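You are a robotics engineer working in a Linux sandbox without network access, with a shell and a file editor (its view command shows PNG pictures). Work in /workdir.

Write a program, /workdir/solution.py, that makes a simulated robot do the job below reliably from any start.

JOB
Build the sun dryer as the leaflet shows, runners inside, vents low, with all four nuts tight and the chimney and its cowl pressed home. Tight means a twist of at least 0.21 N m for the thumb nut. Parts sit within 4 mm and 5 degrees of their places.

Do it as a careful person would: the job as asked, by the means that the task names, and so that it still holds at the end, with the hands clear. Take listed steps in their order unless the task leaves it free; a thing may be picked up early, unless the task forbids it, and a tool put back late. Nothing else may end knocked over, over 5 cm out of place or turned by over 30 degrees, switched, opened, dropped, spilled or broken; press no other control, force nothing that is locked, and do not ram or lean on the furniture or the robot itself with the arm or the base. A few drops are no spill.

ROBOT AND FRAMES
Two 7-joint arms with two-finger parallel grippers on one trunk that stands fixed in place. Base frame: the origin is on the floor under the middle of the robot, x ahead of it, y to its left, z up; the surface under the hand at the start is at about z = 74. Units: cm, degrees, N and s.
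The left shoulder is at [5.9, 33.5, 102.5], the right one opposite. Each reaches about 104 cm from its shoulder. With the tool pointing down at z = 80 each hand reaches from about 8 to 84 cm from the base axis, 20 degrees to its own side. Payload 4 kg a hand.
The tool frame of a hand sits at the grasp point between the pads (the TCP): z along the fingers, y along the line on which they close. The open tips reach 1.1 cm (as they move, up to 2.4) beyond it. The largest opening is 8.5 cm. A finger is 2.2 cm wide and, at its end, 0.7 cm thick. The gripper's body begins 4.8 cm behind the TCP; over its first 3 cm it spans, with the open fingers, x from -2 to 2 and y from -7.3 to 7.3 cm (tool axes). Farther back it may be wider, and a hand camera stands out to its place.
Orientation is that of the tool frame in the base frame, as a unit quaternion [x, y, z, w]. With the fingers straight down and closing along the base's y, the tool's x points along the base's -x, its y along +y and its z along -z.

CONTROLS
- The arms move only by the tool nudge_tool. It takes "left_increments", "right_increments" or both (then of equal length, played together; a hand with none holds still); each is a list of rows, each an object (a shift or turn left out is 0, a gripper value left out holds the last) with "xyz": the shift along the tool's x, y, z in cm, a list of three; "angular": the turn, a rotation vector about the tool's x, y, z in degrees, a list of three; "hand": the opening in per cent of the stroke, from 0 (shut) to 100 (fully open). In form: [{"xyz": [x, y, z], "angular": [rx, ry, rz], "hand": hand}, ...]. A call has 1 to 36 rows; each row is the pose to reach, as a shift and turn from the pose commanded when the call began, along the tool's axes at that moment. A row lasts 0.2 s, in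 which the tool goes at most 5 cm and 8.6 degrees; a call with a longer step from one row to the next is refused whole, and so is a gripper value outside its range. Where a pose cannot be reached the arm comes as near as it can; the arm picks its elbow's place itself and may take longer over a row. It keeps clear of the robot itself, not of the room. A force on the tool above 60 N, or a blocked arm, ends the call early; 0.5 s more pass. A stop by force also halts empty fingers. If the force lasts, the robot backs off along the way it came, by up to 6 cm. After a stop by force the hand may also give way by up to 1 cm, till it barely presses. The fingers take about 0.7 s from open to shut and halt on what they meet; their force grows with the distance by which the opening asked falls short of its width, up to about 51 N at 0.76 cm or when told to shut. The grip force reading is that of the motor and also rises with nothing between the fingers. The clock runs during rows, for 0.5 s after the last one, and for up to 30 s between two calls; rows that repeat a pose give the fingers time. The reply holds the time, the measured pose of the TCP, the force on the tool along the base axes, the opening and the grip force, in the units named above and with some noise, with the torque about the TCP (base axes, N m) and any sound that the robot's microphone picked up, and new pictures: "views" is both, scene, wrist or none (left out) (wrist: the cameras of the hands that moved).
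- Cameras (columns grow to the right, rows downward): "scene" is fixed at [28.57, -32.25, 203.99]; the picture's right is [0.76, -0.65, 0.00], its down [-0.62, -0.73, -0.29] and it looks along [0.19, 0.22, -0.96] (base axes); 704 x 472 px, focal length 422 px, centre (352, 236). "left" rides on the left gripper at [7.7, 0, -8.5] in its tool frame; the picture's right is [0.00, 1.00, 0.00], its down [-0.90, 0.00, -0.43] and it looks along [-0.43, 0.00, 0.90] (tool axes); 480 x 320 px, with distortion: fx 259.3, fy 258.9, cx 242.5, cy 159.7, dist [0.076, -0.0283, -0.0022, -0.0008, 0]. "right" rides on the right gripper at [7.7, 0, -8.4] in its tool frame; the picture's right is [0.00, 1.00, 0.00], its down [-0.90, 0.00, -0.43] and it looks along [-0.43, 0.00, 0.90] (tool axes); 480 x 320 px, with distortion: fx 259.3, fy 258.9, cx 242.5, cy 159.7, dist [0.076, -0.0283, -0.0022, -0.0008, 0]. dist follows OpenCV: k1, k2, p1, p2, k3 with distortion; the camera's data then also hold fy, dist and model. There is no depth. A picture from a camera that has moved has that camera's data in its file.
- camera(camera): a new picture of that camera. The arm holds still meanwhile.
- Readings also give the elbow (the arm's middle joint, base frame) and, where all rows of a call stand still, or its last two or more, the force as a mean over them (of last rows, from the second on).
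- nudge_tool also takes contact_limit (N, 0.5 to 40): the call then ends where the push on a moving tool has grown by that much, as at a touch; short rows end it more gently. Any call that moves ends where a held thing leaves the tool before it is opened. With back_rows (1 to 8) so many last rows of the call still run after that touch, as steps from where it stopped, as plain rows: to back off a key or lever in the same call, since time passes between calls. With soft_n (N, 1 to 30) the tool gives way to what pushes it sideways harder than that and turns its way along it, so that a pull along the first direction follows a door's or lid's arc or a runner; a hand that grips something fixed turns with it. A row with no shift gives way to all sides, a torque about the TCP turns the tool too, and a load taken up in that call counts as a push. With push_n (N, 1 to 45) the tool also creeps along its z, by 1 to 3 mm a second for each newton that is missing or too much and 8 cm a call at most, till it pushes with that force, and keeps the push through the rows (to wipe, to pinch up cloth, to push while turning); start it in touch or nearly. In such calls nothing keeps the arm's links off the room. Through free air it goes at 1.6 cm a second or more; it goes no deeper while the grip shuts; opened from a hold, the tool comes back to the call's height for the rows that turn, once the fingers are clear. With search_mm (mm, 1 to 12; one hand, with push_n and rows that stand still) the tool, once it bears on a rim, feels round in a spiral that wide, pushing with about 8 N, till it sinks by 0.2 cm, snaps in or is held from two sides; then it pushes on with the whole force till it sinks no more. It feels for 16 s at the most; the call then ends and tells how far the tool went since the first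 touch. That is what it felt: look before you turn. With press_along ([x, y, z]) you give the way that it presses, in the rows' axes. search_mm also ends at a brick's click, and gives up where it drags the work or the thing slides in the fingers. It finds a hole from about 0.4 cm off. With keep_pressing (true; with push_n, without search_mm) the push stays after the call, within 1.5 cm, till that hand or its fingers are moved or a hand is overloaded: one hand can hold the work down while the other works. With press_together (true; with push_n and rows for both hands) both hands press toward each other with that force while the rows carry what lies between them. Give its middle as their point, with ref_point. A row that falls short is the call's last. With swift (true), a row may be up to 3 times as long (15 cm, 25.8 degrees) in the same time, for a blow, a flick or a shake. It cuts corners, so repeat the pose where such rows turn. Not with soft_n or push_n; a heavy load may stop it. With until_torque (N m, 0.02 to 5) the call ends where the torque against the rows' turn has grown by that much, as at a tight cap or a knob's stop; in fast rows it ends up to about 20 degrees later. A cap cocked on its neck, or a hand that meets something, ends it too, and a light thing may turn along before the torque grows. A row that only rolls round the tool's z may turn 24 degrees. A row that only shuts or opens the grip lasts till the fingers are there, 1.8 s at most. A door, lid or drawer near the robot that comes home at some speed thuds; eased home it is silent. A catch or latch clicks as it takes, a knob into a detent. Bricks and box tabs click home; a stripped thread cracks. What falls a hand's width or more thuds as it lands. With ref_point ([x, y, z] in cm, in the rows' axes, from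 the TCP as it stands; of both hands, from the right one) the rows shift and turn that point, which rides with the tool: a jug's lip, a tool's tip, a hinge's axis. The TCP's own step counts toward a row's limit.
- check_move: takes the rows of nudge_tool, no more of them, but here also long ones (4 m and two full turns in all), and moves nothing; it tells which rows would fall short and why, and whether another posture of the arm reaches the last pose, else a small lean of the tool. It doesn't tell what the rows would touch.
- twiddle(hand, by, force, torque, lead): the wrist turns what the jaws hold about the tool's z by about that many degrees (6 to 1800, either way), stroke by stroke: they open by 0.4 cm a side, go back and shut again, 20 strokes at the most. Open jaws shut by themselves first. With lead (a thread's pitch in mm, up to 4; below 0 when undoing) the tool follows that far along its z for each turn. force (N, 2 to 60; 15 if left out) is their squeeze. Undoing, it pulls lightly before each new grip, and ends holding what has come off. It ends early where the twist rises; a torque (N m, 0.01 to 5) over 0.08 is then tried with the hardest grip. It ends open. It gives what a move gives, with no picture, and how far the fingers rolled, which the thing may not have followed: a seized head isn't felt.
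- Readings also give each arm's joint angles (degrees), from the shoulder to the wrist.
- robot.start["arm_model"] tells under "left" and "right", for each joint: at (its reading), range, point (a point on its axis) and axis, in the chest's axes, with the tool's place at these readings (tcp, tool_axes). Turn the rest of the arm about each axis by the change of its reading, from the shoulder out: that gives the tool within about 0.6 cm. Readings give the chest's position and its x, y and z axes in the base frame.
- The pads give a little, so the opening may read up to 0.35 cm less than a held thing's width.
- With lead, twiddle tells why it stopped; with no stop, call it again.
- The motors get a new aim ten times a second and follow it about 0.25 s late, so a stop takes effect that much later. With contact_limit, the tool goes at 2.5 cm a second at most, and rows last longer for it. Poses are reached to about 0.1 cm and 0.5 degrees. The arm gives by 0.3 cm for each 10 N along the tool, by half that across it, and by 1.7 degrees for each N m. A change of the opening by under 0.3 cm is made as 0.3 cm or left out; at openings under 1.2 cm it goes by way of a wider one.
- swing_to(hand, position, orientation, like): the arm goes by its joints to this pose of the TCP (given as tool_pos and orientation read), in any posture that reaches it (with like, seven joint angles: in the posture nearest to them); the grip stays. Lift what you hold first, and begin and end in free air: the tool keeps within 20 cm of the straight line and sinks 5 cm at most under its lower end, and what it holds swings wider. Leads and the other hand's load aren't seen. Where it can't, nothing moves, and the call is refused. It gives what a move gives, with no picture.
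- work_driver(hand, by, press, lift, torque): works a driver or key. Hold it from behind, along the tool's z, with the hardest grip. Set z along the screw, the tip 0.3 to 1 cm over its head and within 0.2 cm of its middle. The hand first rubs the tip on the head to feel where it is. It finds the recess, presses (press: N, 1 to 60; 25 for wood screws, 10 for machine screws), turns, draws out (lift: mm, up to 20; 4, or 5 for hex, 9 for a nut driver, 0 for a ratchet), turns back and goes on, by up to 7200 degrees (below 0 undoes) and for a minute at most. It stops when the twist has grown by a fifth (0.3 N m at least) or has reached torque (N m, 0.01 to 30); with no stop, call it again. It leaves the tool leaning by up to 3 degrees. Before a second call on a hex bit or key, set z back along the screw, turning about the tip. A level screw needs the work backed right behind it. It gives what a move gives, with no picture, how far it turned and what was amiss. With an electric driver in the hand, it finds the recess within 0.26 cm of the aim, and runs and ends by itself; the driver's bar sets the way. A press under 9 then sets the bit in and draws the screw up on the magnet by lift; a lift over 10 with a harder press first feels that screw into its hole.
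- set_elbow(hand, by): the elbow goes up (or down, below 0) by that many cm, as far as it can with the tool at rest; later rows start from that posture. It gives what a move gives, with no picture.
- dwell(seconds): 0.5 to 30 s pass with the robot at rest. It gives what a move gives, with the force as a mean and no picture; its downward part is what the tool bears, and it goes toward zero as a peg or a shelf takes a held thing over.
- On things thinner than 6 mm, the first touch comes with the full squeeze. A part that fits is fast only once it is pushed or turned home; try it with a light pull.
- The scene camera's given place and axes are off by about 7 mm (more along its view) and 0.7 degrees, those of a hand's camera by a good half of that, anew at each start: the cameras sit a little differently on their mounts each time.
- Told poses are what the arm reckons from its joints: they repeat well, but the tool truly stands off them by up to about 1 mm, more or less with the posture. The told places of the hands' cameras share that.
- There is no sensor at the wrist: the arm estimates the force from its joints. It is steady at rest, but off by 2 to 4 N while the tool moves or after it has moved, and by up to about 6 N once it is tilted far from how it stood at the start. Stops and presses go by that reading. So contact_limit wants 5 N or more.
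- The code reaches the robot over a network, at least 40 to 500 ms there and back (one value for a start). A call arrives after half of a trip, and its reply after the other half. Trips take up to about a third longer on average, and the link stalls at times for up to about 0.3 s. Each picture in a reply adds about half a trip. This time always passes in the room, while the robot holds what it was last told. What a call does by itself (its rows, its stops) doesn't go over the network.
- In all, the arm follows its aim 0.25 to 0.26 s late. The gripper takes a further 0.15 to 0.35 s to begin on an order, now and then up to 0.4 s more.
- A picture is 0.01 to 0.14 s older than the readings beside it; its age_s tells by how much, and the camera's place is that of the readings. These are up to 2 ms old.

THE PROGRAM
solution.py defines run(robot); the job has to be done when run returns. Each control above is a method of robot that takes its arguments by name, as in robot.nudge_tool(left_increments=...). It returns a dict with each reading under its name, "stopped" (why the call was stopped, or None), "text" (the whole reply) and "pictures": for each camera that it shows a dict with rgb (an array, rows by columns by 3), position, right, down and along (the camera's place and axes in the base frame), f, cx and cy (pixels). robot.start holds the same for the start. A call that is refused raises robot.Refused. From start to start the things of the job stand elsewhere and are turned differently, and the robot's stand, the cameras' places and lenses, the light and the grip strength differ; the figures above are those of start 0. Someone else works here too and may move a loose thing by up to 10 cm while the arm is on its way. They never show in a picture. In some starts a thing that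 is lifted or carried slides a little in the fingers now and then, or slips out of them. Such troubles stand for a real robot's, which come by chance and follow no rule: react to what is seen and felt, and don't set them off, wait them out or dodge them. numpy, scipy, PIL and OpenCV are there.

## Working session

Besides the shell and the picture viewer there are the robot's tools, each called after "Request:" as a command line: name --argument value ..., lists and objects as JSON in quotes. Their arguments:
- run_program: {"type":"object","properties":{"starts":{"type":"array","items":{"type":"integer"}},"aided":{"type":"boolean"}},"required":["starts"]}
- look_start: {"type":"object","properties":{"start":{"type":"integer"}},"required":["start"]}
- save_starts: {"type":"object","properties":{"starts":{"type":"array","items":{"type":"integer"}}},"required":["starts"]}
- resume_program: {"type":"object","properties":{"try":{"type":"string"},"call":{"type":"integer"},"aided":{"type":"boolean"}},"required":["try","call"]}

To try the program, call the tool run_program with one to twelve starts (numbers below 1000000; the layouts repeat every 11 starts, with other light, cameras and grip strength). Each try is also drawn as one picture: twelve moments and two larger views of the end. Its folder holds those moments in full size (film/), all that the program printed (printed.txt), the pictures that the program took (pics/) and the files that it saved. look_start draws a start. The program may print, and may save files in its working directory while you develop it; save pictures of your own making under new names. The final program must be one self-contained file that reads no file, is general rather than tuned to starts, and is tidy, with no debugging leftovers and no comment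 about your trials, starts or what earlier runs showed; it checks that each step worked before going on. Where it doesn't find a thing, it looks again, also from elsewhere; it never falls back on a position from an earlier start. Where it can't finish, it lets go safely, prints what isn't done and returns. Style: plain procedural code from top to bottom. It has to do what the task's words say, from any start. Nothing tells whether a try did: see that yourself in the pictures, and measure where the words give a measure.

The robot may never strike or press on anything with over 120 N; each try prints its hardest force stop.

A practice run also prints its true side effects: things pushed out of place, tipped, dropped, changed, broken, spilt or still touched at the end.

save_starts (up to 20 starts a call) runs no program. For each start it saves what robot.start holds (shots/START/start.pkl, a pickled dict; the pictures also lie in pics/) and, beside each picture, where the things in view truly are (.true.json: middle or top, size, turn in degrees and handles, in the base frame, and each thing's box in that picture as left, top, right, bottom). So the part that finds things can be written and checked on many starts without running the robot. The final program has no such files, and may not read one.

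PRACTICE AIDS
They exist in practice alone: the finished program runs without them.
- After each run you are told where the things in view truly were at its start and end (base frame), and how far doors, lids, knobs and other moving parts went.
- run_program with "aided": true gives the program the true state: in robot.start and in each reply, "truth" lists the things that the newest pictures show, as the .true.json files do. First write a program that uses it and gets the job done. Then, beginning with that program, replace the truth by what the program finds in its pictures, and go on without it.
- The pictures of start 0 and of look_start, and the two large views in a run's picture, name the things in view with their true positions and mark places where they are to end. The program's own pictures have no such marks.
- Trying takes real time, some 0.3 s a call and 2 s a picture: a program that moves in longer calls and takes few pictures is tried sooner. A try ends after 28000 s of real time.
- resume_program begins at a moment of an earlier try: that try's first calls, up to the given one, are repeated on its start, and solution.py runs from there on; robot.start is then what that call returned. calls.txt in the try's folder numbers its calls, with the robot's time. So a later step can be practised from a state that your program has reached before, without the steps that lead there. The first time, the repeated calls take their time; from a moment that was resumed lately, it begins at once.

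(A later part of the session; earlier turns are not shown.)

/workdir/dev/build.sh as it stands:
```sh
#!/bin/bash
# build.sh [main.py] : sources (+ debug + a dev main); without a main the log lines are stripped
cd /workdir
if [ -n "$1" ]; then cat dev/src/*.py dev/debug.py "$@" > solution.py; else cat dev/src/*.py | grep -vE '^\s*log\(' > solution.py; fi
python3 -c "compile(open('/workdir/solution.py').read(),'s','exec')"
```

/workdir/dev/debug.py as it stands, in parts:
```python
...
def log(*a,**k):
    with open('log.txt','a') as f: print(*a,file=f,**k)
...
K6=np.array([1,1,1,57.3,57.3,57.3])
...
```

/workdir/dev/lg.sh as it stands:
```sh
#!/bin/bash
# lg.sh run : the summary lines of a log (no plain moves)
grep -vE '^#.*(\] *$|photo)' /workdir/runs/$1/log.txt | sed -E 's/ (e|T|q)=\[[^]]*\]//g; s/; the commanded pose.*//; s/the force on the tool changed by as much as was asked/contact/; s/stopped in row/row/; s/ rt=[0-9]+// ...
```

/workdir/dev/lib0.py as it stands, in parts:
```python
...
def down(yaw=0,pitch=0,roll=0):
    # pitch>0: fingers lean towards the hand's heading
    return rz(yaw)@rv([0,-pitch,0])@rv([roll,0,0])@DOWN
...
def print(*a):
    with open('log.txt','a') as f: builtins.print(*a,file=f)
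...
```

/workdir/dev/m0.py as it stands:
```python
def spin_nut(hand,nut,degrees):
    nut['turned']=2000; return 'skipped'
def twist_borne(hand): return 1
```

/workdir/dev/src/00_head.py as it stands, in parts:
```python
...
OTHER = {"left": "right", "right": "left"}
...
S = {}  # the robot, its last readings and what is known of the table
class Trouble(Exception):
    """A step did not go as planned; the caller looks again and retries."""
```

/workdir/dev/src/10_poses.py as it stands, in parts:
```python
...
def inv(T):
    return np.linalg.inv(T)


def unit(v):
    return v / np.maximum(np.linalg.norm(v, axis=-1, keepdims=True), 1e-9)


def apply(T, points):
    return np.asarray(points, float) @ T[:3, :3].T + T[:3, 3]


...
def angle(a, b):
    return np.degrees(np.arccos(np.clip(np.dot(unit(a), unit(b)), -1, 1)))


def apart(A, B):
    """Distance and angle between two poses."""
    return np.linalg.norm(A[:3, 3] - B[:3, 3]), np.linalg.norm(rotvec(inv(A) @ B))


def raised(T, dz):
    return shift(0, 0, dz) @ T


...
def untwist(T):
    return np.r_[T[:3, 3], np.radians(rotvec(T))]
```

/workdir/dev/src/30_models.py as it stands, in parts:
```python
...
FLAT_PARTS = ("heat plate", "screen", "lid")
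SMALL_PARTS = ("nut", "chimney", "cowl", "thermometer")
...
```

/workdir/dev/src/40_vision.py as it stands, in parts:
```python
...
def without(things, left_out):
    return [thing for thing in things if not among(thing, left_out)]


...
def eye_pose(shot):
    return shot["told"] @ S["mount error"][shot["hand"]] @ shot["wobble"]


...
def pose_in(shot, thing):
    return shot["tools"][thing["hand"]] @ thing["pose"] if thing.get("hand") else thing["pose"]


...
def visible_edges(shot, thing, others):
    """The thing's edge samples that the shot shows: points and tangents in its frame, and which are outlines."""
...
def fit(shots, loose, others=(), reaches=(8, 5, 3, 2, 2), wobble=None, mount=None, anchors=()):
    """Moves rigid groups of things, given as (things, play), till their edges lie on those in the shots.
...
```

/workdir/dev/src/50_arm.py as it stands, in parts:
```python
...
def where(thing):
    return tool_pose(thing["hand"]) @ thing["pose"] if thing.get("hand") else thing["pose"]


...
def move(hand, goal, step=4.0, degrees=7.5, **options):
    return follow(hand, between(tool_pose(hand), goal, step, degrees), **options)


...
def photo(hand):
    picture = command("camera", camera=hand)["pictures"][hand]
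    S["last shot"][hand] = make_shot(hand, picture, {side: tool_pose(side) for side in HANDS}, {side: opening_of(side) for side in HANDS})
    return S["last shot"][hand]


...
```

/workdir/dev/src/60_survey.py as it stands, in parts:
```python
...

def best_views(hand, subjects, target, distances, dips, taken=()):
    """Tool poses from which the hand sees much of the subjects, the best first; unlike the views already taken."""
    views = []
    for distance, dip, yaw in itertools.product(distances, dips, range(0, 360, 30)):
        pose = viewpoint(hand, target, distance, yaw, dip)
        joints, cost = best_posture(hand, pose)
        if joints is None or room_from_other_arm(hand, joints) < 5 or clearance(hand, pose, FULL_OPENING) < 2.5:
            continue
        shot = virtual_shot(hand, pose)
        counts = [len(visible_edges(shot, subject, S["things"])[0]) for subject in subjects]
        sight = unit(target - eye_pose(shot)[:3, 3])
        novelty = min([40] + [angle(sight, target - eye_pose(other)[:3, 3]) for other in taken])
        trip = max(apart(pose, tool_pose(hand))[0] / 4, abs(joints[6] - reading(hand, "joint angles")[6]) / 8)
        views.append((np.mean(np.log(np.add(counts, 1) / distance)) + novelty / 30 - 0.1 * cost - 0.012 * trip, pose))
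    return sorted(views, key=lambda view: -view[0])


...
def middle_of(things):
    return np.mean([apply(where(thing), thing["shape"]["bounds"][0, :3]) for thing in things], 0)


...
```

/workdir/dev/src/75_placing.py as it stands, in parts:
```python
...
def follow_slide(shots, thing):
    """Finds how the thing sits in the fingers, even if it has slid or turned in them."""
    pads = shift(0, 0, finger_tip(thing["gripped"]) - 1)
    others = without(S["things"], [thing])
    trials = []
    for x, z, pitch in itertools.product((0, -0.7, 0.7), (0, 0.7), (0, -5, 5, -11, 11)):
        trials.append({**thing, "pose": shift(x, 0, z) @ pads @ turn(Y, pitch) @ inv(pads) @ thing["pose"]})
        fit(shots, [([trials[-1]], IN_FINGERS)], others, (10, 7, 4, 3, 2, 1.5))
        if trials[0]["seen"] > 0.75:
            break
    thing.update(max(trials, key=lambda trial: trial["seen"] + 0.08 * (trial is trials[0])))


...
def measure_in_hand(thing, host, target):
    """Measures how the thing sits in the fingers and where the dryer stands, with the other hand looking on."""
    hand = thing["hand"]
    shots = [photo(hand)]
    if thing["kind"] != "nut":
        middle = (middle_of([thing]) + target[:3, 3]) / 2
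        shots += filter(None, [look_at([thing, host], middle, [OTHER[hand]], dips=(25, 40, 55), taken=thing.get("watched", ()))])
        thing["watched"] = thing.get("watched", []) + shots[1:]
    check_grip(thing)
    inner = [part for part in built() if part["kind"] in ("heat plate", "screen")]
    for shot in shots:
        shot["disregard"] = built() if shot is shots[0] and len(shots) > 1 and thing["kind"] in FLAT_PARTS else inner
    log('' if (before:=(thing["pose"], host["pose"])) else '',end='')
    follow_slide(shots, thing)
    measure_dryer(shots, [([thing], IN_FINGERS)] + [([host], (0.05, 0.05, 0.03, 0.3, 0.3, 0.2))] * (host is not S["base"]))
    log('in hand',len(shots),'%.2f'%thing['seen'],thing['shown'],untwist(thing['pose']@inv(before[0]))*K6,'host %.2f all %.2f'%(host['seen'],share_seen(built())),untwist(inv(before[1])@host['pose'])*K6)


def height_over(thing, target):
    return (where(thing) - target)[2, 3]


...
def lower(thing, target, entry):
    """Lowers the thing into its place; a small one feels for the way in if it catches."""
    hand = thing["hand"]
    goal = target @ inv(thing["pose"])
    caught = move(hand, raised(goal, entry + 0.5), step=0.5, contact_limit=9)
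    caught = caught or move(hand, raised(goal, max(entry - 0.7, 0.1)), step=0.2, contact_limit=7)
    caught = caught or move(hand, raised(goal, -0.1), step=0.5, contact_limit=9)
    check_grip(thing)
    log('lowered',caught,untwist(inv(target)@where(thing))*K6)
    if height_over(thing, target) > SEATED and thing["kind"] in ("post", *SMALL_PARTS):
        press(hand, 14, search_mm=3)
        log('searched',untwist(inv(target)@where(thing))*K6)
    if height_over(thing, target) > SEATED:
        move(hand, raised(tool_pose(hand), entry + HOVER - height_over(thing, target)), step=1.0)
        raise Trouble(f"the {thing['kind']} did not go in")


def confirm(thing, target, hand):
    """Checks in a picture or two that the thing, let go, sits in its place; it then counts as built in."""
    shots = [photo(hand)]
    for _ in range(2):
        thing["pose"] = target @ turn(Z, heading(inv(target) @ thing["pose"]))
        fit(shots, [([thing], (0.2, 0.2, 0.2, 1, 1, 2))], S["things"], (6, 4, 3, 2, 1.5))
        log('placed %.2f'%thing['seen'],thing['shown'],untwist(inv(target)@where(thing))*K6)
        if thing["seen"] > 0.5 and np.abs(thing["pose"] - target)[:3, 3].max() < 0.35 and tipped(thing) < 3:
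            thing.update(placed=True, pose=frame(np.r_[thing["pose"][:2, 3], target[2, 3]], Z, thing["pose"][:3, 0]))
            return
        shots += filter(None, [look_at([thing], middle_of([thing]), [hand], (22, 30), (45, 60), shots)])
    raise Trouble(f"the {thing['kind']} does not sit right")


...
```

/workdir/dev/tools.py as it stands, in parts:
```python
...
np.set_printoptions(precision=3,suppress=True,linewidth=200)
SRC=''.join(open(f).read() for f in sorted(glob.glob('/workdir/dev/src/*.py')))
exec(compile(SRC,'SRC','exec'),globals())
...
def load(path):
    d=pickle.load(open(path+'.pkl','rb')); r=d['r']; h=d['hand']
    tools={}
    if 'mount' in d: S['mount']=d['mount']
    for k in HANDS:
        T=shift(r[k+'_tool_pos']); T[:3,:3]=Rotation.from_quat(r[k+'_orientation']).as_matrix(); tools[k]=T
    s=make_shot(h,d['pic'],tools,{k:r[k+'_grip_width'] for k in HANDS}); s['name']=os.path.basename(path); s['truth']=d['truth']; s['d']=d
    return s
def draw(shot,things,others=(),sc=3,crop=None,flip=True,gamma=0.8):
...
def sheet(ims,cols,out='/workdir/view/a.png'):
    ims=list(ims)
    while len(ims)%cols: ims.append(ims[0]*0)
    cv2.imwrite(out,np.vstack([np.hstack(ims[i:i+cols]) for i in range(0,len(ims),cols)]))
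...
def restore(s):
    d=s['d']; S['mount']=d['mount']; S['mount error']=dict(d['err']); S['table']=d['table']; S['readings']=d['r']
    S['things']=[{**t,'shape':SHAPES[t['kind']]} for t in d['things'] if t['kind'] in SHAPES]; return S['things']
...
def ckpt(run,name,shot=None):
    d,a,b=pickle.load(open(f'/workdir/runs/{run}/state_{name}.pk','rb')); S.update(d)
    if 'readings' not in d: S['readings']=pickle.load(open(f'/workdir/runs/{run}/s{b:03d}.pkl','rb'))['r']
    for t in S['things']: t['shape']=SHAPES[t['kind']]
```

```bash
cd /workdir; grep -nE '^#(16[0-9]|17[0-9]|18[0-3]) ' runs/020_start13/log.txt | sed -E 's/ q=\[[^]]*\]//' | cut -c1-260; ls runs/020_start13 | head -5; cat dev/mont.py
```

```text
226:#160 photo right s044
229:#161 t=352.6 rt=416 pick_up/look_before_grasp/travel r nudge n=5  p=[76.12, -23.48, 92.13] e=[-0.03, -0.02, -0.15, 0.02, 0.21, -0.05] F=[-0.2, -0.2, 1.0] T=[0.04, -0.06, 0.11] w=8.47 
230:#162 photo right s045
232:#163 t=354.3 rt=417 fetch/pick_up/grip r nudge n=3  p=[78.61, -23.29, 88.69] e=[0.02, -0.01, 0.02, -0.14, 0.21, -0.28] F=[-0.1, -1.3, 0.1] T=[0.29, -0.16, 0.02] w=2.08 
233:#164 t=356.6 rt=418 fetch/pick_up/grip r nudge n=8 {'contact_limit': 9} p=[78.92, -23.23, 85.39] e=[0.03, 0.02, 0.1, 0.18, -0.11, 0.14] F=[-0.8, -1.1, 1.1] T=[0.26, -0.14, -0.01] w=2.08 
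234:#165 t=358.1 rt=420 fetch/pick_up/grip r nudge n=4  p=[78.0, -23.23, 85.25] e=[0.05, 0.04, -0.04, 0.1, -0.19, 0.14] F=[1.0, -0.3, 0.2] T=[0.11, 0.1, 0.11] w=2.08 
235:#166 t=359.5 rt=421 pick_up/grip/set_opening r nudge n=1  p=[77.92, -23.2, 85.24] e=[-0.08, 0.03, -0.01, 0.0, -0.0, -0.0] F=[0.2, -0.1, 0.6] T=[0.11, -0.22, 0.01] w=0.6 
236:#167 t=361.2 rt=423 fetch/pick_up/lift r nudge n=5  p=[77.61, -23.26, 88.83] e=[0.01, -0.03, 0.0, -0.08, 0.08, -0.0] F=[-0.3, 0.1, -0.5] T=[0.03, -0.06, -0.12] w=0.6 
237:#168 t=366.5 rt=428 advance/install/travel r nudge n=23  p=[40.82, -14.84, 100.81] e=[-0.02, 0.04, -0.03, -0.22, 0.11, -0.04] F=[-1.4, 0.1, -0.6] T=[-0.01, -0.17, -0.01] w=0.6 
238:#169 photo right s046
239:#170 t=369.3 rt=431 measure_in_hand/look_at/travel l nudge n=5  p=[40.93, 3.63, 105.96] e=[0.06, -0.04, -0.04, -0.15, -0.33, 0.44] F=[1.3, 3.6, -0.2] T=[-0.28, 0.03, -0.02] w=8.53 
240:#171 photo left s047
242:#172 t=371.4 rt=433 advance/install/lower r nudge n=5 {'contact_limit': 9} p=[40.78, -14.92, 98.57] e=[0.02, 0.05, -0.01, 0.3, -0.04, 0.2] F=[-3.0, -0.4, -0.9] T=[0.15, -0.41, 0.07] w=0.6 
243:#173 t=373.3 rt=436 advance/install/lower r nudge n=6 {'contact_limit': 7} p=[40.81, -14.97, 97.55] e=[0.05, -0.0, 0.17, -0.83, 0.12, -0.29] F=[-0.6, -0.2, 3.6] T=[-0.08, 0.01, 0.05] w=0.6 
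244:#174 t=376.1 rt=441 advance/install/lower r nudge n=22 {'contact_limit': 9} p=[40.77, -14.42, 93.36] e=[0.01, 0.55, 6.38, 0.06, -0.45, 0.04] F=[-0.9, 1.5, 1.3] T=[0.41, -0.03, -0.04] w=0.6 stopped in row 11 (right hand): the force on the tool changed by as
246:#175 t=378.4 rt=444 advance/install/lower r nudge n=8  p=[40.8, -14.49, 101.13] e=[0.03, -0.07, 0.05, -0.41, -0.08, -0.0] F=[-0.9, -0.8, 0.3] T=[0.28, -0.17, 0.0] w=0.6 
248:#176 t=380.1 rt=446 advance/install/travel r nudge n=5  p=[40.74, -14.96, 101.06] e=[-0.02, 0.01, -0.02, -0.18, -0.04, -0.04] F=[-0.3, 1.1, 0.8] T=[-0.05, -0.08, 0.09] w=0.6 
249:#177 photo right s048
250:#178 t=386.8 rt=453 measure_in_hand/look_at/travel l nudge n=27  p=[28.31, 4.71, 98.11] e=[-0.06, -0.03, 0.05, 0.23, 0.0, -0.27] F=[1.1, 1.4, -0.3] T=[-0.09, 0.05, -0.21] w=8.53 
251:#179 t=391.3 rt=456 measure_in_hand/look_at/travel l nudge n=19  p=[20.83, -3.21, 100.48] e=[0.04, 0.07, 0.0, -0.1, 0.06, 0.28] F=[-0.5, 2.2, -2.1] T=[-0.16, -0.35, -0.14] w=8.53 
252:#180 photo left s049
254:#181 t=394.2 rt=460 advance/install/lower r nudge n=6 {'contact_limit': 9} p=[40.86, -14.63, 98.39] e=[-0.02, -0.03, -0.02, -0.03, 0.22, -0.08] F=[-0.6, -0.6, -0.1] T=[0.27, -0.14, 0.01] w=0.6 
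255:#182 t=396.1 rt=461 advance/install/lower r nudge n=6 {'contact_limit': 7} p=[40.9, -14.63, 97.15] e=[0.02, -0.03, -0.06, -0.03, 0.22, -0.08] F=[-0.2, -1.4, -0.1] T=[0.26, 0.01, -0.01] w=0.6 
256:#183 t=398.8 rt=465 advance/install/lower r nudge n=21 {'contact_limit': 9} p=[40.93, -14.63, 93.36] e=[0.05, -0.03, 6.55, -0.27, -0.19, -0.09] F=[-0.3, -1.4, -1.0] T=[0.08, -0.05, -0.04] w=0.6 stopped in row 10 (right hand): the force on the tool changed 
calls.txt
film
film.png
log.txt
pics
import cv2,numpy as np,pickle,sys
# mont.py out dir cols scale names...
out,dr,cols,sc=sys.argv[1],sys.argv[2],int(sys.argv[3]),float(sys.argv[4])
def L(k):
    if k.endswith('.png'): im=cv2.imread(f'{dr}/{k}')
    else: im=pickle.load(open(f'{dr}/{k}.pkl','rb'))['pic']['rgb'][:,:,::-1]
    if im.shape[0]==320: im=im[::-1,::-1]
    im=cv2.resize(im,(int(480*sc),int(320*sc)),interpolation=cv2.INTER_CUBIC)
    im=(255*(im/255.)**0.8).astype(np.uint8)
    cv2.putText(im,k,(5,18),0,0.6,(0,255,255),2); return im
ims=[L(k) for k in sys.argv[5:]]
while len(ims)%cols: ims.append(ims[0]*0)
cv2.imwrite(out,np.vstack([np.hstack(ims[i:i+cols]) for i in range(0,len(ims),cols)]))
```

```bash
cd /workdir; cat > dev/t.py <<'E'
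exec(open('/workdir/dev/tools.py').read())
ims=[]
for n in (45,46,47,48,49,51):
    s=load(f'/workdir/runs/020_start13/s{n:03d}'); th=restore(s)
    ims.append(draw(s,[t for t in th if t.get('hand') or t['kind'] in('post','vented wall')],th,sc=1.6))
sheet(ims,2)
E
python3 dev/t.py
```

```text
(no output)
```

View /workdir/view/a.png

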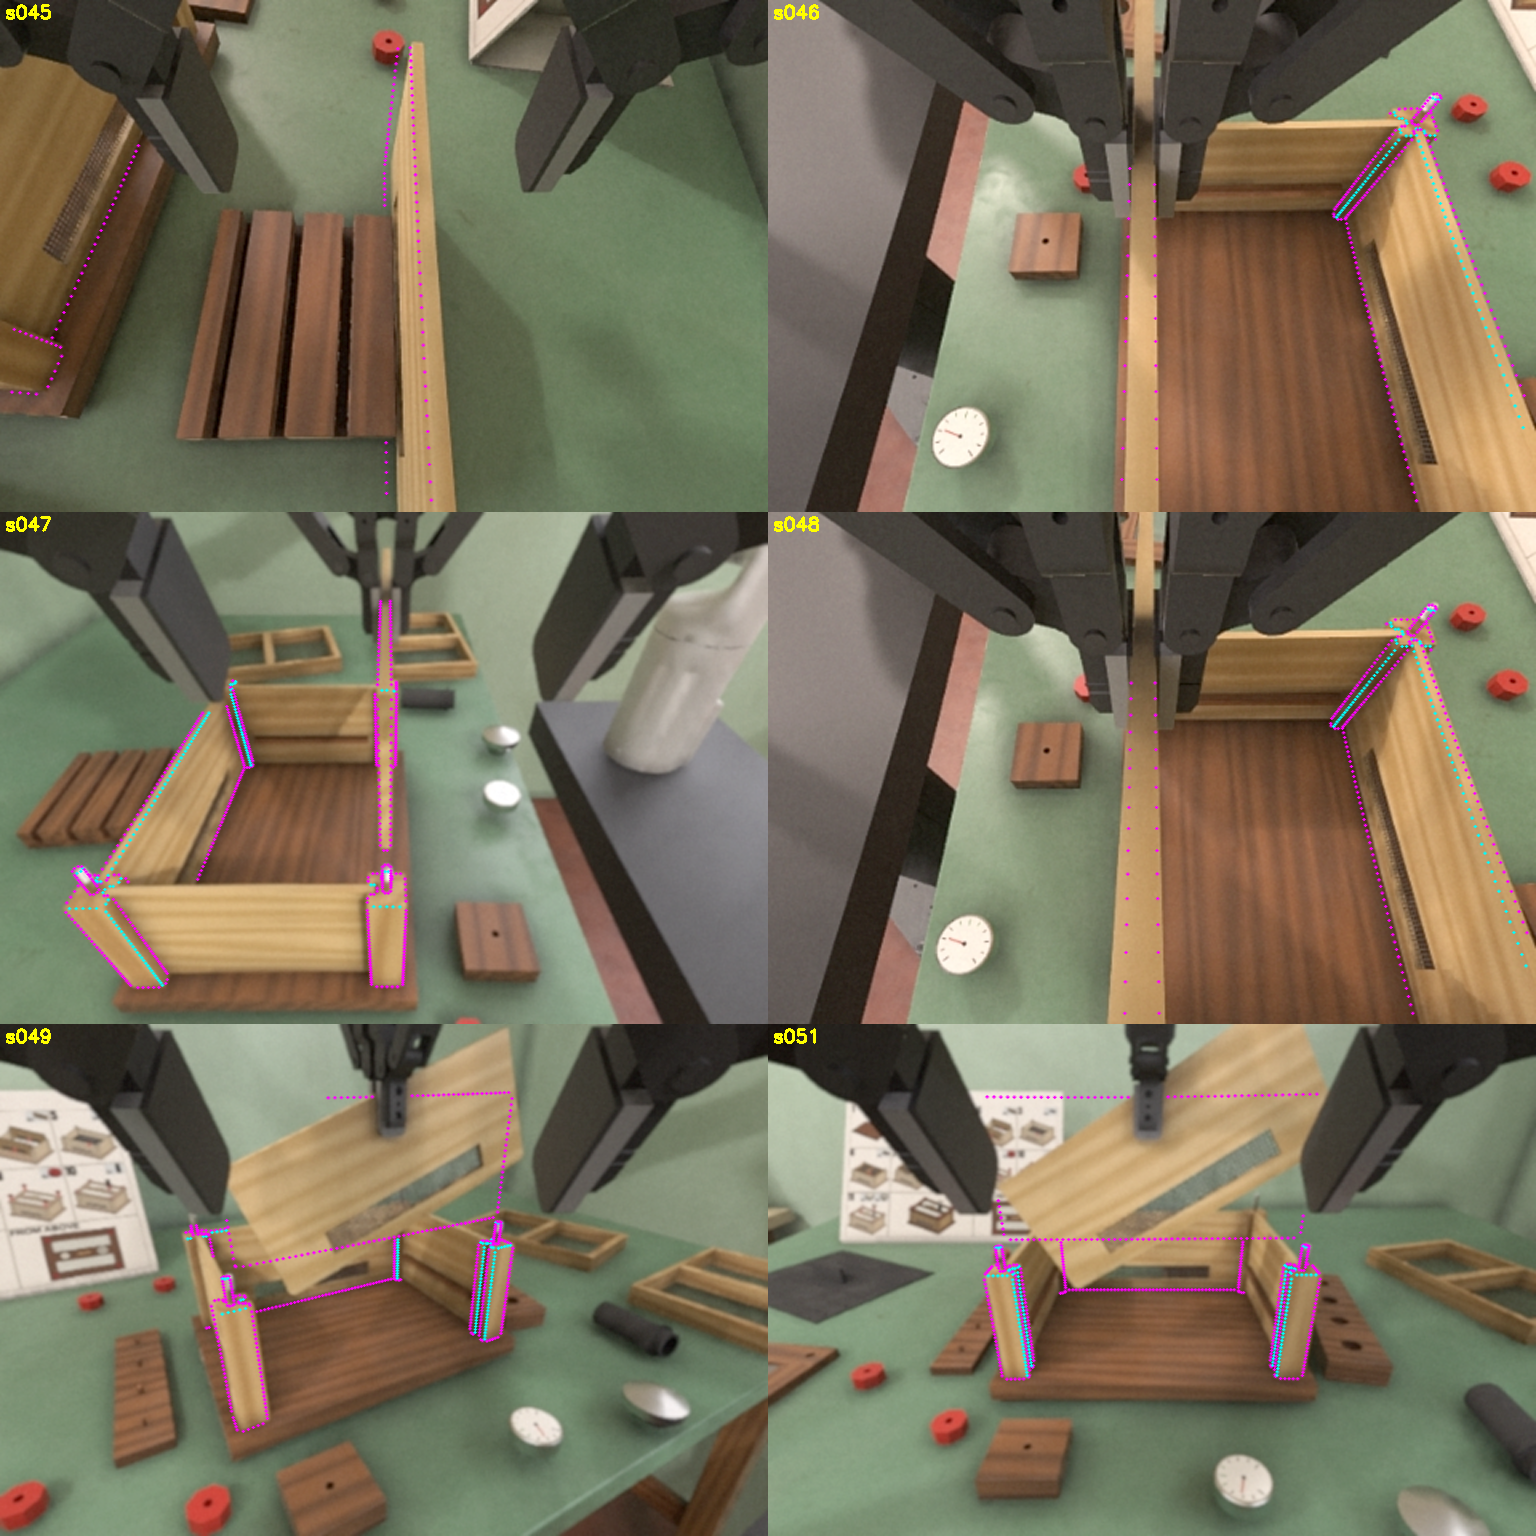

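```bash
cd /workdir; for r in 020_start15 020_start16; do grep -n -B7 -A12 'left the tool' runs/$r/log.txt | sed -E 's/ (q|e|T)=\[[^]]*\]//g' | cut -c1-330; echo; done; grep -n -i -E 'slip|slid|moved|someone' runs/020_start1[3456]/printed.txt | head
```

```text
170-#116 photo right s035
171-pre-grasp end wall 0.9629629629629629 104.0 [ 0.07  0.15  0.01  0.08 -0.58 -0.23]
172-#117 t=239.6 rt=300 fetch/pick_up/grip r nudge n=3  p=[70.42, -16.21, 88.83] F=[1.7, 0.0, 2.3] w=2.07 
173-#118 t=241.9 rt=301 fetch/pick_up/grip r nudge n=8 {'contact_limit': 9} p=[70.68, -16.34, 85.21] F=[2.4, -0.2, 1.7] w=2.07 
174-#119 t=242.9 rt=302 fetch/pick_up/grip r nudge n=2  p=[70.3, -16.1, 85.37] F=[3.3, -0.8, 1.2] w=2.07 
175-#120 t=244.2 rt=303 pick_up/grip/set_opening r nudge n=1  p=[70.28, -16.11, 85.36] F=[3.5, -1.3, 0.8] w=0.59 
176-#121 t=246.1 rt=305 fetch/pick_up/lift r nudge n=5  p=[69.93, -15.96, 88.96] F=[1.1, -1.2, 0.3] w=0.59 
177:#122 t=248.2 rt=307 advance/install/travel r nudge n=31  p=[69.86, -15.93, 98.85] F=[2.4, -0.6, 1.7] w=0.0 stopped in row 7 (right hand): the held thing left the tool; the commanded pose is now the measured one
178:TROUBLE the right hand did not get there (stopped in row 7 (right hand): the held thing left the tool; the commanded pose is now the measured one)
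179-PLAN end wall right 0.4 slant 5 0
180-#123 t=249.8 rt=309 pick_up/look_before_grasp/travel r nudge n=2  p=[70.29, -16.11, 92.24] F=[1.3, 0.7, 0.4] w=8.51 
181-#124 photo right s036
182-pre-grasp end wall 0.8387096774193549 120.0 [-0.06 -0.03 -0.    6.72 -0.32  0.4 ]
183-#125 t=251.5 rt=310 fetch/pick_up/grip r nudge n=3  p=[71.02, -16.45, 88.66] F=[2.0, 1.1, 1.9] w=2.07 
184-#126 t=253.7 rt=312 fetch/pick_up/grip r nudge n=8 {'contact_limit': 9} p=[71.26, -16.58, 85.28] F=[1.7, -0.7, 0.5] w=2.07 
185-#127 t=255.2 rt=313 fetch/pick_up/grip r nudge n=4  p=[70.32, -16.14, 85.4] F=[1.9, 0.0, 0.9] w=2.07 
186-#128 t=256.6 rt=314 pick_up/grip/set_opening r nudge n=1  p=[70.29, -16.14, 85.38] F=[1.0, 0.3, 0.9] w=0.59 
187-#129 t=258.5 rt=317 fetch/pick_up/lift r nudge n=5  p=[70.05, -16.04, 89.0] F=[2.0, 0.7, -0.3] w=0.59 
188-#130 t=265.4 rt=324 advance/install/travel r nudge n=31  p=[50.08, -1.87, 101.01] F=[4.1, -0.6, 1.4] w=0.59 
189-#131 photo right s037
190-#132 t=270.8 rt=329 measure_in_hand/look_at/travel l nudge n=22  p=[61.12, 20.65, 100.77] F=[-0.6, 2.3, 1.3] w=8.51 
--
580-#425 t=869.0 rt=891 install/let_go/withdraw l nudge n=3  p=[50.12, -19.74, 97.4] F=[0.2, -0.2, 3.4] w=4.77 
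581-#426 photo left s110
582-placed 0.89 98.0 [-0.03  0.01 -0.01  0.45  0.09 -0.17]
583-#427 t=874.1 rt=894 press_home/reach_down/park l nudge n=21  p=[48.05, 46.05, 106.03] F=[-0.1, 0.3, -1.0] w=4.77 
584-#428 t=878.3 rt=897 press_home/reach_down/travel r nudge n=18  p=[50.12, -22.78, 101.09] F=[2.1, -0.3, 0.0] w=2.11 
585-#429 t=881.1 rt=901 build/advance/press_home r nudge n=15 {'contact_limit': 6} p=[50.16, -22.85, 98.67] F=[2.0, 1.2, 0.5] w=2.11 stopped in row 11 (right hand): the force on the tool changed by as much as was asked; the commanded pose now lies on the row's line, as far along as the tool got
586-#430 t=883.9 rt=910 advance/press_home/press r nudge n=8 {'push_n': 45, 'press_along': [0.0014116558723382528, -0.002452877224984907, 0.9999959953024898]} p=[50.2, -22.93, 98.48] F=[-6.1, -5.7, 43.2] w=2.04  heard: snap
587:#431 t=884.9 rt=912 build/advance/press_home r nudge n=2  p=[50.05, -22.71, 101.7] F=[1.1, 1.4, -0.6] w=2.15 stopped in row 2 (right hand): the held thing left the tool; the commanded pose is now the measured one
588-STEP DONE chimney
589-CHECKPOINT 9 call 431
590-PLAN thermometer right 0.7 slant 0 0
591-#432 t=890.4 rt=917 pick_up/look_before_grasp/travel r nudge n=16  p=[26.39, 2.88, 85.52] F=[0.6, 0.2, 0.1] w=8.51 
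592-#433 photo right s111
593-pre-grasp thermometer 0.9090909090909091 40.0 [-0.14 -0.06  0.   -0.01  0.01  0.  ]
594-#434 t=891.9 rt=918 fetch/pick_up/grip r nudge n=3  p=[26.13, 2.79, 81.75] F=[1.6, 0.5, 0.2] w=5.51 
595-#435 t=894.1 rt=919 fetch/pick_up/grip r nudge n=8 {'contact_limit': 9} p=[26.15, 2.86, 78.38] F=[2.3, 0.9, 0.3] w=5.51 
596-#436 t=896.1 rt=921 pick_up/grip/set_opening r nudge n=1  p=[26.17, 2.84, 78.5] F=[2.3, 1.8, 0.6] w=4.0 
597-#437 t=898.2 rt=923 fetch/pick_up/lift r nudge n=4  p=[26.16, 2.85, 81.93] F=[2.2, 1.5, -0.7] w=4.0 
598-#438 t=903.1 rt=927 advance/install/travel r nudge n=20  p=[49.99, -7.31, 95.91] F=[1.5, 1.0, -0.2] w=4.0 
599-#439 photo right s112

221-#154 photo right s043
222-pre-grasp vented wall 0.9466666666666667 71.0 [0.   0.39 0.01 1.42 0.21 1.08]
223-#155 t=370.0 rt=423 fetch/pick_up/grip r nudge n=3  p=[79.91, -18.8, 88.67] F=[0.2, 1.8, -1.0] w=2.11 
224-#156 t=372.4 rt=425 fetch/pick_up/grip r nudge n=8 {'contact_limit': 9} p=[80.34, -18.93, 85.32] F=[-0.4, 0.3, -0.4] w=2.11 
225-#157 t=374.1 rt=426 fetch/pick_up/grip r nudge n=4  p=[79.32, -18.77, 85.29] F=[0.2, 1.1, -1.6] w=2.11 
226-#158 t=375.7 rt=427 pick_up/grip/set_opening r nudge n=1  p=[79.34, -18.77, 85.32] F=[0.4, 0.9, -1.1] w=0.6 
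227-#159 t=377.6 rt=429 fetch/pick_up/lift r nudge n=5  p=[79.05, -18.66, 88.93] F=[0.0, 0.6, -2.1] w=0.6 
228:#160 t=379.4 rt=431 advance/install/travel r nudge n=17  p=[77.7, -18.97, 93.78] F=[-0.1, 1.1, -0.3] w=0.0 stopped in row 5 (right hand): the held thing left the tool; the commanded pose is now the measured one
229:TROUBLE the right hand did not get there (stopped in row 5 (right hand): the held thing left the tool; the commanded pose is now the measured one)
230-PLAN vented wall right 1.0 slant 11 10
231-#161 t=381.0 rt=432 pick_up/look_before_grasp/travel r nudge n=1  p=[77.35, -19.15, 92.37] F=[0.3, 1.0, 0.3] w=8.52 
232-#162 photo right s044
233-pre-grasp vented wall 0.68 46.0 [ 0.04 -0.24 -0.02 -6.25 -0.02 -0.18]
234-#163 t=383.2 rt=434 fetch/pick_up/grip r nudge n=3  p=[78.14, -18.37, 88.49] F=[0.9, 1.4, 1.6] w=2.08 
235-#164 t=385.6 rt=435 fetch/pick_up/grip r nudge n=8 {'contact_limit': 9} p=[78.41, -18.53, 85.12] F=[1.0, 2.0, -0.1] w=2.08 
236-#165 t=387.5 rt=436 fetch/pick_up/grip r nudge n=5  p=[79.6, -18.74, 85.24] F=[0.8, 0.5, 0.1] w=2.08 
237-#166 t=389.0 rt=437 pick_up/grip/set_opening r nudge n=1  p=[79.6, -18.75, 85.24] F=[0.7, 0.1, -0.1] w=0.0 
238-#167 t=390.4 rt=438 pick_up/grip/set_opening r nudge n=1  p=[79.6, -18.75, 85.24] F=[0.6, 0.2, 0.2] w=2.08 
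239-#168 t=391.7 rt=438 fetch/pick_up/grip r nudge n=2  p=[79.33, -18.68, 89.27] F=[0.2, 0.6, 0.4] w=2.08 
240-TROUBLE the fingers closed to 0.0 cm on the vented wall
241-PLAN vented wall right 1.2 slant 11 10
```

```bash
cd /workdir; for r in 020_start14 020_start15; do dev/lg.sh $r 200 | sed -n '/STEP DONE vented wall/,/STEP DONE heat/p'; grep -n -A3 -B3 'heat plate does not sit' runs/$r/log.txt | grep photo; done
```

```text
STEP DONE vented wall
CHECKPOINT 3 call 174
PLAN heat plate left 0.3 slant 0 0
pre-grasp heat plate 0.9466666666666667 146.0 [-0.17 -0.11 -0. -0. 0.01 -0.12]
TROUBLE the fingers closed to 0.0 cm on the heat plate
PLAN heat plate left 0.8 slant 0 0
pre-grasp heat plate 0.026490066225165563 147.0 [ 0.03 -0.09 -0. -0. -0. 0.29]
second look 0.014534883720930232 340.0 [ 0.16 -0.09 -0. 0. -0. 0.15]
TROUBLE the heat plate was not where it had been
PLAN heat plate left 2.6 slant 0 0
pre-grasp heat plate 0.9470198675496688 147.0 [-0.04 -0.19 0. 0. 0.03 0.33]
in hand 2 0.90 240.0 [-0.08 -0.03 0.07 0.05 -0.04 -0.07] host 0.66 all 0.74 [-0. 0.04 0.03 -0.01 0. 0.17]
lowered None [-0.03 -0.03 0.04 0.05 -0.06 -0.03]
placed 0.95 92.0 [ 0. -0.06 0.43 0.27 0.06 -0.25]
placed 0.78 251.0 [-0.13 -0.07 0.42 0.35 0.07 -0.21]
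TROUBLE the heat plate does not sit right
PLAN heat plate right 0.4 slant 0 0
pre-grasp heat plate 0.7484276729559748 155.0 [-0.64 0.06 -0. 0. -0.01 -0.71]
in hand 2 0.90 255.0 [ 0.82 -0.01 0.32 0.02 0.1 0.02] host 0.41 all 0.72 [ 0.02 -0.03 0.02 -0. 0. -0.47]
lowered None [-0.03 0.05 0.09 0.12 0.01 0.04]
placed 0.87 97.0 [-0.03 -0. 0.45 0.53 -0.08 0.18]
placed 0.55 266.0 [-0.07 0.01 0.39 0.82 -0.01 0.23]
TROUBLE the heat plate does not sit right
PLAN heat plate right 0.4 slant 1 0
pre-grasp heat plate 0.7172413793103448 141.0 [ 0.19 -0.02 0. 0.02 0.01 0.53]
in hand 2 0.88 234.0 [-0.21 -0. 0.33 0.04 0.07 -0. ] host 0.75 all 0.77 [-0.06 0.06 0.01 0.01 -0. 0.05]
lowered None [ 0.2 0.1 0.04 0.35 -1.16 0.01]
placed 0.91 95.0 [ 0.06 0.09 0.17 0.58 -0.11 0.08]
STEP DONE heat plate
299-#212 photo left s058
328-#234 photo right s064
332-#236 photo right s065
STEP DONE vented wall
CHECKPOINT 3 call 176
PLAN heat plate left 0.4 slant 0 0
pre-grasp heat plate 0.935064935064935 150.0 [-0.05 0.02 -0. -0.04 -0. -0.08]
in hand 2 0.82 247.0 [-0.25 -0.01 0.05 -0.1 0. 0. ] host 0.73 all 0.76 [0.04 0.04 0. 0.01 0.02 0.13]
lowered None [ 0.18 0.06 0.12 -0.06 -0.8 0.04]
placed 0.93 91.0 [-0.01 0.09 0.41 -1.12 -0.32 -0.15]
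placed 0.65 262.0 [ 0. 0.08 0.4 -1.15 -0.3 -0.15]
TROUBLE the heat plate does not sit right
PLAN heat plate right 0.4 slant 1 0
pre-grasp heat plate 0.7333333333333333 161.0 [ 0.63 -0.02 -0. 0.01 0.01 -0.39]
in hand 2 0.84 227.0 [ 0.56 -0.01 0.38 -0.02 0.16 -0.05] host 0.95 all 0.81 [ 0.04 -0.03 -0.01 0.03 0. -0.09]
lowered None [-0.02 -0.08 0.04 -0.19 0.03 -0.39]
placed 0.89 99.0 [ 0.01 -0.08 0.43 0.24 -0.02 0.02]
placed 0.63 272.0 [-0.07 -0.09 0.41 0.2 0.11 -0.04]
TROUBLE the heat plate does not sit right
PLAN heat plate right 0.4 slant 0 0
pre-grasp heat plate 0.7239263803680982 159.0 [-0.59 0.03 -0. 0. -0.01 -0.66]
in hand 2 0.89 255.0 [ 0.54 -0.02 0.39 -0.11 0.07 -0.08] host 0.64 all 0.80 [ 0.03 0.04 0. -0.01 0. -0.17]
lowered None [ 0.01 0. 0.03 -0.08 -0.05 -0.19]
placed 0.86 99.0 [ 0.02 0.03 0.45 0.06 -0.02 0.15]
placed 0.59 274.0 [ 0.1 -0.02 0.2 -0.98 0.36 -0.05]
STEP DONE heat plate
279-#198 photo left s053
307-#219 photo right s059
311-#221 photo right s060
```

```bash
cd /workdir; python3 - <<'E'
import re
def sub(f,a,b):
    s=open('dev/src/'+f).read(); assert s.count(a)==1,(f,a,s.count(a)); open('dev/src/'+f,'w').write(s.replace(a,b))
sub('60_survey.py','''def best_views(''','''def insight(shot, thing):
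    """A logarithmic measure of how well the shot pins the thing down."""
    points, tangents, _ = visible_edges(shot, thing, S["things"])
    sights = apply(inv(pose_in(shot, thing)), eye_pose(shot)[:3, 3]) - points
    normals = unit(np.cross(tangents, sights)) * 30 / np.linalg.norm(sights, axis=1, keepdims=True)
    return np.linalg.slogdet(normals.T @ normals + 0.3 * np.eye(3))[1] / 3


def best_views(''')
sub('60_survey.py','''        counts = [len(visible_edges(shot, subject, S["things"])[0]) for subject in subjects]
''','')
sub('60_survey.py','np.mean(np.log(np.add(counts, 1) / distance))','np.mean([insight(shot, subject) for subject in subjects])')
sub('75_placing.py','''    for x, z, pitch in itertools.product((0, -0.7, 0.7), (0, 0.7), (0, -5, 5, -11, 11)):''','''    for pitch, x, z in itertools.product(sorted(range(-42, 43, 7), key=abs), (0, -0.8, 0.8), (0, 0.8)):''')
sub('75_placing.py','''        if trials[0]["seen"] > 0.75:
            break''','''        if trials[0]["seen"] > 0.75 or (abs(pitch) > 7 and max(trial["seen"] for trial in trials) > 0.7):
            break''')
sub('75_placing.py','''def height_over(''','''def has_swung(thing):
    """Whether a large part has turned in the fingers, as the other hand sees it. One that catches does so at a light touch."""
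    if thing["kind"] in ("post", *SMALL_PARTS) or not thing["watched"]:
        return False
    shot, later = photo(OTHER[thing["hand"]]), dict(thing)
    shot["wobble"] = thing["watched"][-1]["wobble"]
    fit([shot], [([later], (0.2, 0.1, 0.2, 0.3, 4, 0.3))], without(S["things"], [thing]), (14, 10, 7, 4, 3, 2))
    log('peek %.2f'%later['seen'],untwist(later['pose']@inv(thing['pose']))*K6)
    return later["seen"] > 0.4 and apart(later["pose"], thing["pose"])[1] > 2


def height_over(''')
sub('75_placing.py','''    caught = caught or move(hand, raised(goal, max(entry - 0.7, 0.1)), step=0.2, contact_limit=7)
''','''    caught = caught or move(hand, raised(goal, max(entry - 1, 0.1)), step=0.2, contact_limit=7) or has_swung(thing)
''')
sub('75_placing.py','''np.abs(thing["pose"] - target)[:3, 3].max() < 0.35 and''','''(np.abs(thing["pose"] - target)[:3, 3] < leeway).all() and''')
sub('75_placing.py','''    shots = [photo(hand)]
    for _ in range(2):
        thing["pose"] = target''','''    shots, leeway = [photo(hand)], (0.35, 0.35, 0.65 if thing["kind"] in FLAT_PARTS else 0.35)
    for _ in range(2):
        thing["pose"] = target''')
sub('75_placing.py','''    log('in hand',len(shots)''','''    log('in hand',len(shots)''')
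s=open('dev/src/75_placing.py').read()
a=s.index("    log('in hand',len(shots)"); b=s.index('\n',a)+1
s=s[:b]+'''    if thing["seen"] < 0.45 and thing["shown"] > 40:
        raise Trouble(f"it is not to be seen how the {thing['kind']} sits in the fingers")
'''+s[b:]
open('dev/src/75_placing.py','w').write(s)
E
cat dev/src/10_poses.py dev/src/20_shapes.py; for r in 019_start11 020_start14 020_start15; do grep -h 'in hand' runs/$r/log.txt | awk '{printf "%s/%d ",$4,$5}'; echo; done
```

```text
# ---------------------------------------------------------------- poses

def shift(*v):
    T = np.eye(4)
    T[:3, 3] = v[0] if len(v) == 1 else v
    return T


def turn(axis, degrees=1.0):
    T = np.eye(4)
    T[:3, :3] = Rotation.from_rotvec(np.asarray(axis, float) * degrees, degrees=True).as_matrix()
    return T


def frame(origin, z, x):
    """The pose at origin with this z axis and its x axis as near to x as can be."""
    z = unit(z)
    x = unit(x - np.dot(x, z) * z)
    T = shift(origin)
    T[:3, :3] = np.stack([x, np.cross(z, x), z], 1)
    return T


def inv(T):
    return np.linalg.inv(T)


def unit(v):
    return v / np.maximum(np.linalg.norm(v, axis=-1, keepdims=True), 1e-9)


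def apply(T, points):
    return np.asarray(points, float) @ T[:3, :3].T + T[:3, 3]


def rotvec(T):
    return Rotation.from_matrix(T[:3, :3]).as_rotvec(degrees=True)


def heading(T):
    return np.degrees(np.arctan2(T[1, 0], T[0, 0]))


def angle(a, b):
    return np.degrees(np.arccos(np.clip(np.dot(unit(a), unit(b)), -1, 1)))


def apart(A, B):
    """Distance and angle between two poses."""
    return np.linalg.norm(A[:3, 3] - B[:3, 3]), np.linalg.norm(rotvec(inv(A) @ B))


def raised(T, dz):
    return shift(0, 0, dz) @ T


def twist(v):
    """The pose for a shift v[:3] and a turn v[3:] in radians."""
    return shift(v[:3]) @ turn(np.degrees(v[3:]))


def untwist(T):
    return np.r_[T[:3, 3], np.radians(rotvec(T))]


# ---------------------------------------------------------------- shapes
# A shape has edges and solids. An edge sample is a row: point, tangent, the normals of its two faces, and a radius
# if it lies on the outline of a cylinder (the point is then on the axis). A solid is a row: middle, half sizes,
# whether it is round, and its colour.

PLAIN, DARK, LIGHT, BLACK, RED, WHITE = range(6)


def edge(a, b, n1, n2, step=0.5):
    a, b = np.array(a, float), np.array(b, float)
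    length = np.linalg.norm(b - a)
    count = max(2, int(length / step))
    return [np.r_[a + (b - a) * (i + 1) / (count + 1), (b - a) / length, n1, n2, 0] for i in range(count)]


def prism(outline, z0, z1, step=0.5):
    """Edges of an upright prism; the outline runs anticlockwise."""
    points = np.c_[np.array(outline, float), np.zeros(len(outline))]
    normals = unit(np.cross(np.roll(points, -1, 0) - points, Z))
    rows = []
    for i, (a, b) in enumerate(zip(points, np.roll(points, -1, 0))):
        rows += edge(a + z1 * Z, b + z1 * Z, Z, normals[i], step) + edge(a + z0 * Z, b + z0 * Z, -Z, normals[i], step)
        if np.cross(normals[i - 1], normals[i])[2] > 0:
            rows += edge(a + z0 * Z, a + z1 * Z, normals[i - 1], normals[i], step)
    return rows


def rectangle(x0, x1, y0, y1):
    return [(x0, y0), (x1, y0), (x1, y1), (x0, y1)]


def polygon(radius, count, x=0.0, y=0.0):
    turns = (np.arange(count) + 0.5) * 2 * np.pi / count
    return np.c_[x + radius * np.cos(turns), y + radius * np.sin(turns)]


def opening(outline, z, step=0.5, up=Z):
    """The rim of a hole in a flat face."""
    points = np.c_[np.array(outline, float), np.full(len(outline), z)]
    return [row for a, b in zip(points, np.roll(points, -1, 0)) for row in edge(a, b, up, 0 * Z, step)]


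def ring(radius, z, face, x=0.0, y=0.0, hole=False, count=24):
    rows = []
    for out in np.c_[polygon(1, count), np.zeros(count)]:
        rows.append(np.r_[np.array([x, y, z]) + radius * out, np.cross(Z, out), face, 0 * Z if hole else out, 0])
    return rows


def solid(x0, x1, y0, y1, z0, z1, colour=PLAIN, is_round=0):
    return [(x0 + x1) / 2, (y0 + y1) / 2, (z0 + z1) / 2, (x1 - x0) / 2, (y1 - y0) / 2, (z1 - z0) / 2, is_round, colour]


def disc(radius, z0, z1, colour=PLAIN):
    return solid(-radius, radius, -radius, radius, z0, z1, colour, 1)


def box(x0, x1, y0, y1, z0, z1, colour=PLAIN, step=0.5):
    return prism(rectangle(x0, x1, y0, y1), z0, z1, step), [solid(x0, x1, y0, y1, z0, z1, colour)]


def cylinder(radius, z0, z1, colour=PLAIN, step=0.25, count=24):
    rows = ring(radius, z1, Z, count=count) + ring(radius, z0, -Z, count=count)
    for side in (-1, 1):
        rows += [np.r_[row[:12], side * radius] for row in edge(z0 * Z, z1 * Z, 0 * Z, 0 * Z, step)]
    return rows, [disc(radius, z0, z1, colour)]


def corners(row):
    outline = polygon(row[3], 12) if row[6] else np.array(rectangle(-row[3], row[3], -row[4], row[4]))
    return row[:3] + np.array([(x, y, z) for z in (-row[5], row[5]) for x, y in outline])


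def skeleton(solids, step=1.0):
    """Points along the edges of the solids, for finding collisions."""
    points = []
    for row in solids:
        low, high = np.split(corners(row), 2)
        for a, b in itertools.chain(zip(low, high), zip(low, np.roll(low, 1, 0)), zip(high, np.roll(high, 1, 0))):
            points += list(np.linspace(a, b, 2 + int(np.linalg.norm(b - a) / step)))
    return np.unique(np.round(points, 3), axis=0).reshape(-1, 3)


def shape(*pieces):
    solids = np.array([row for _, rows in pieces for row in rows], float).reshape(-1, 8)
    points = skeleton(solids)
    return {"edges": np.array([row for rows, _ in pieces for row in rows]).reshape(-1, 13), "solids": solids, "points": points,
            "bounds": np.array([solid(*np.c_[points.min(0), points.max(0)].ravel())])}


def distances(points, solids):
    """How far each point is from the nearest of the solids; below zero inside."""
    local = points[:, None] - solids[None, :, :3]
    over = np.abs(local) - solids[None, :, 3:6]
    radial = np.linalg.norm(local[..., :2], axis=2) - solids[None, :, 3]
    over[..., 0] = np.where(solids[:, 6] > 0, radial, over[..., 0])
    over[..., 1] = np.where(solids[:, 6] > 0, -9, over[..., 1])
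    return (np.linalg.norm(np.maximum(over, 0), axis=2) + np.minimum(over.max(2), 0)).min(1, initial=99)


def blocked(points, eye, solids, grow):
    """Which of the points are hidden from the eye by the solids, grown by so much."""
    half = solids[None, :, 3:6] + grow
    start = points[:, None] - solids[None, :, :3]
    way = (eye - points)[:, None] + 1e-9
    a, b = (-half - start) / way, (half - start) / way
    near, far = np.minimum(a, b).max(2), np.maximum(a, b).min(2)
    if solids[:, 6].any():
        square = (way[..., :2] ** 2).sum(2)
        middle = -(start[..., :2] * way[..., :2]).sum(2) / square
        spread = middle ** 2 - ((start[..., :2] ** 2).sum(2) - half[..., 0] ** 2) / square
        root = np.where(spread > 0, np.sqrt(np.abs(spread)), -1)
        near = np.where(solids[:, 6] > 0, np.maximum(near, middle - root), near)
        far = np.where(solids[:, 6] > 0, np.minimum(far, middle + root), far)
    return ((near < far) & (far > 0) & (near < 1)).any(1)


0.93/185 0.88/188 0.91/170 0.95/194 0.96/159 0.82/208 0.94/154 0.95/155 0.87/249 0.95/348 0.96/338 0.93/651 0.84/21 0.85/22 0.85/22 0.86/25 0.80/174 0.80/82 0.88/54 
0.95/169 0.94/169 0.95/146 0.97/181 0.97/154 0.76/195 0.94/157 0.91/133 0.90/240 0.90/255 0.88/234 0.96/351 0.90/348 0.92/658 0.85/22 0.85/22 0.84/21 0.85/22 0.78/148 0.89/83 0.90/57 
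0.93/171 0.98/170 0.95/145 0.97/177 0.79/203 0.92/150 0.92/151 0.85/150 0.82/247 0.84/227 0.89/255 0.91/371 0.90/372 0.91/609 0.82/36 0.84/21 0.84/21 0.80/31 0.78/143 0.82/81 0.90/54 
```

```bash
cd /workdir; cat > dev/ed.py <<'E'
def sub(f,a,b):
    f='/workdir/dev/src/'+f; s=open(f).read(); assert s.count(a)==1,(f,a,s.count(a)); open(f,'w').write(s.replace(a,b))
def setdef(f,name,new):
    import re
    f='/workdir/dev/src/'+f; s=open(f).read()
    m=re.search(r'^def '+name+r'\(.*?(?=\n\n\n|\n*\Z)',s,re.S|re.M); assert m,name
    open(f,'w').write(s[:m.start()]+new.strip('\n')+s[m.end():])
E
python3 - <<'E'
exec(open('/workdir/dev/ed.py').read())
setdef('75_placing.py','has_swung','''
def has_swung(thing):
    """Whether a large part has turned in the fingers, as the other hand sees it. One that catches does so at a light touch."""
    if thing["kind"] in ("post", *SMALL_PARTS) or not thing["watched"]:
        return False
    shot, before = photo(OTHER[thing["hand"]]), thing["pose"]
    shot["wobble"] = thing["watched"][-1]["wobble"]
    follow_slide([shot], thing)
    log('peek %.2f'%thing['seen'],untwist(thing['pose']@inv(before))*K6)
    if thing["seen"] < 0.5 or apart(thing["pose"], before)[1] < 2:
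        thing["pose"] = before
    return thing["pose"] is not before
''')
E
cat > dev/t.py <<'E'
exec(open('/workdir/dev/tools.py').read())
import time
for a,b in((48,49),(50,51)):
    s=load(f'/workdir/runs/020_start13/s{a:03d}'); s2=load(f'/workdir/runs/020_start13/s{b:03d}'); th=restore(s2)
    t=[x for x in th if x.get('hand')][0]; p=t['pose']; t0=time.time(); follow_slide([s,s2],t); print(t['seen'],untwist(t['pose']@inv(p))*K6,time.time()-t0)
ckpt('020_start13','2'); 
for n in (36,41,46,52):
  for run in ('020_start13','020_start14'):
    s=load(f'/workdir/runs/{run}/s{n:03d}'); th=restore(s)
    t=[x for x in th if x.get('hand')]
    if not t: continue
    t=t[0]; host=th[0]; mid=(middle_of([t])+where(t)[:3,3]-14*Z)/2
    v=best_views(OTHER[t['hand']],[t,host],mid,(28,38),(25,40,55))
    print(run,n,t['kind'],[(round(m,2),round(angle((p@S['mount']['left'])[:3,2],where(t)[:3,1])),p[:3,3].round().tolist()) for m,p in v[:3]])
E
python3 dev/t.py
```

```text
0.7987421383647799 [-0.515 -0.004 -0.329  0.039 20.353  0.029] 0.5058038234710693
0.8029197080291971 [-1.379  0.002  0.147  0.018 30.578  0.063] 0.9801530838012695
020_start13 36 end wall [(np.float64(3.87), 155, [50.0, -5.0, 100.0]), (np.float64(3.8), 113, [34.0, -19.0, 106.0]), (np.float64(3.76), 132, [41.0, -12.0, 106.0])]
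020_start14 36 end wall [(np.float64(3.86), 155, [48.0, -4.0, 100.0]), (np.float64(3.79), 108, [32.0, -18.0, 106.0]), (np.float64(3.76), 112, [28.0, -16.0, 100.0])]
020_start14 41 vented wall [(np.float64(4.15), 122, [47.0, 5.0, 100.0]), (np.float64(4.04), 117, [49.0, 1.0, 106.0]), (np.float64(3.41), 94, [59.0, 3.0, 106.0])]
020_start13 46 vented wall [(np.float64(3.84), 63, [52.0, 5.0, 100.0]), (np.float64(3.65), 68, [50.0, 1.0, 106.0]), (np.float64(3.52), 113, [32.0, 1.0, 106.0])]
020_start14 46 vented wall [(np.float64(3.67), 72, [50.0, 3.0, 106.0]), (np.float64(3.54), 95, [40.0, 6.0, 106.0]), (np.float64(3.4), 68, [52.0, 7.0, 100.0])]
020_start13 52 vented wall [(np.float64(3.62), 63, [52.0, 5.0, 100.0]), (np.float64(3.47), 68, [50.0, 1.0, 106.0]), (np.float64(3.39), 156, [18.0, -15.0, 100.0])]
```

```bash
cd /workdir; dev/build.sh dev/m0.py
```

```text
(no output)
```

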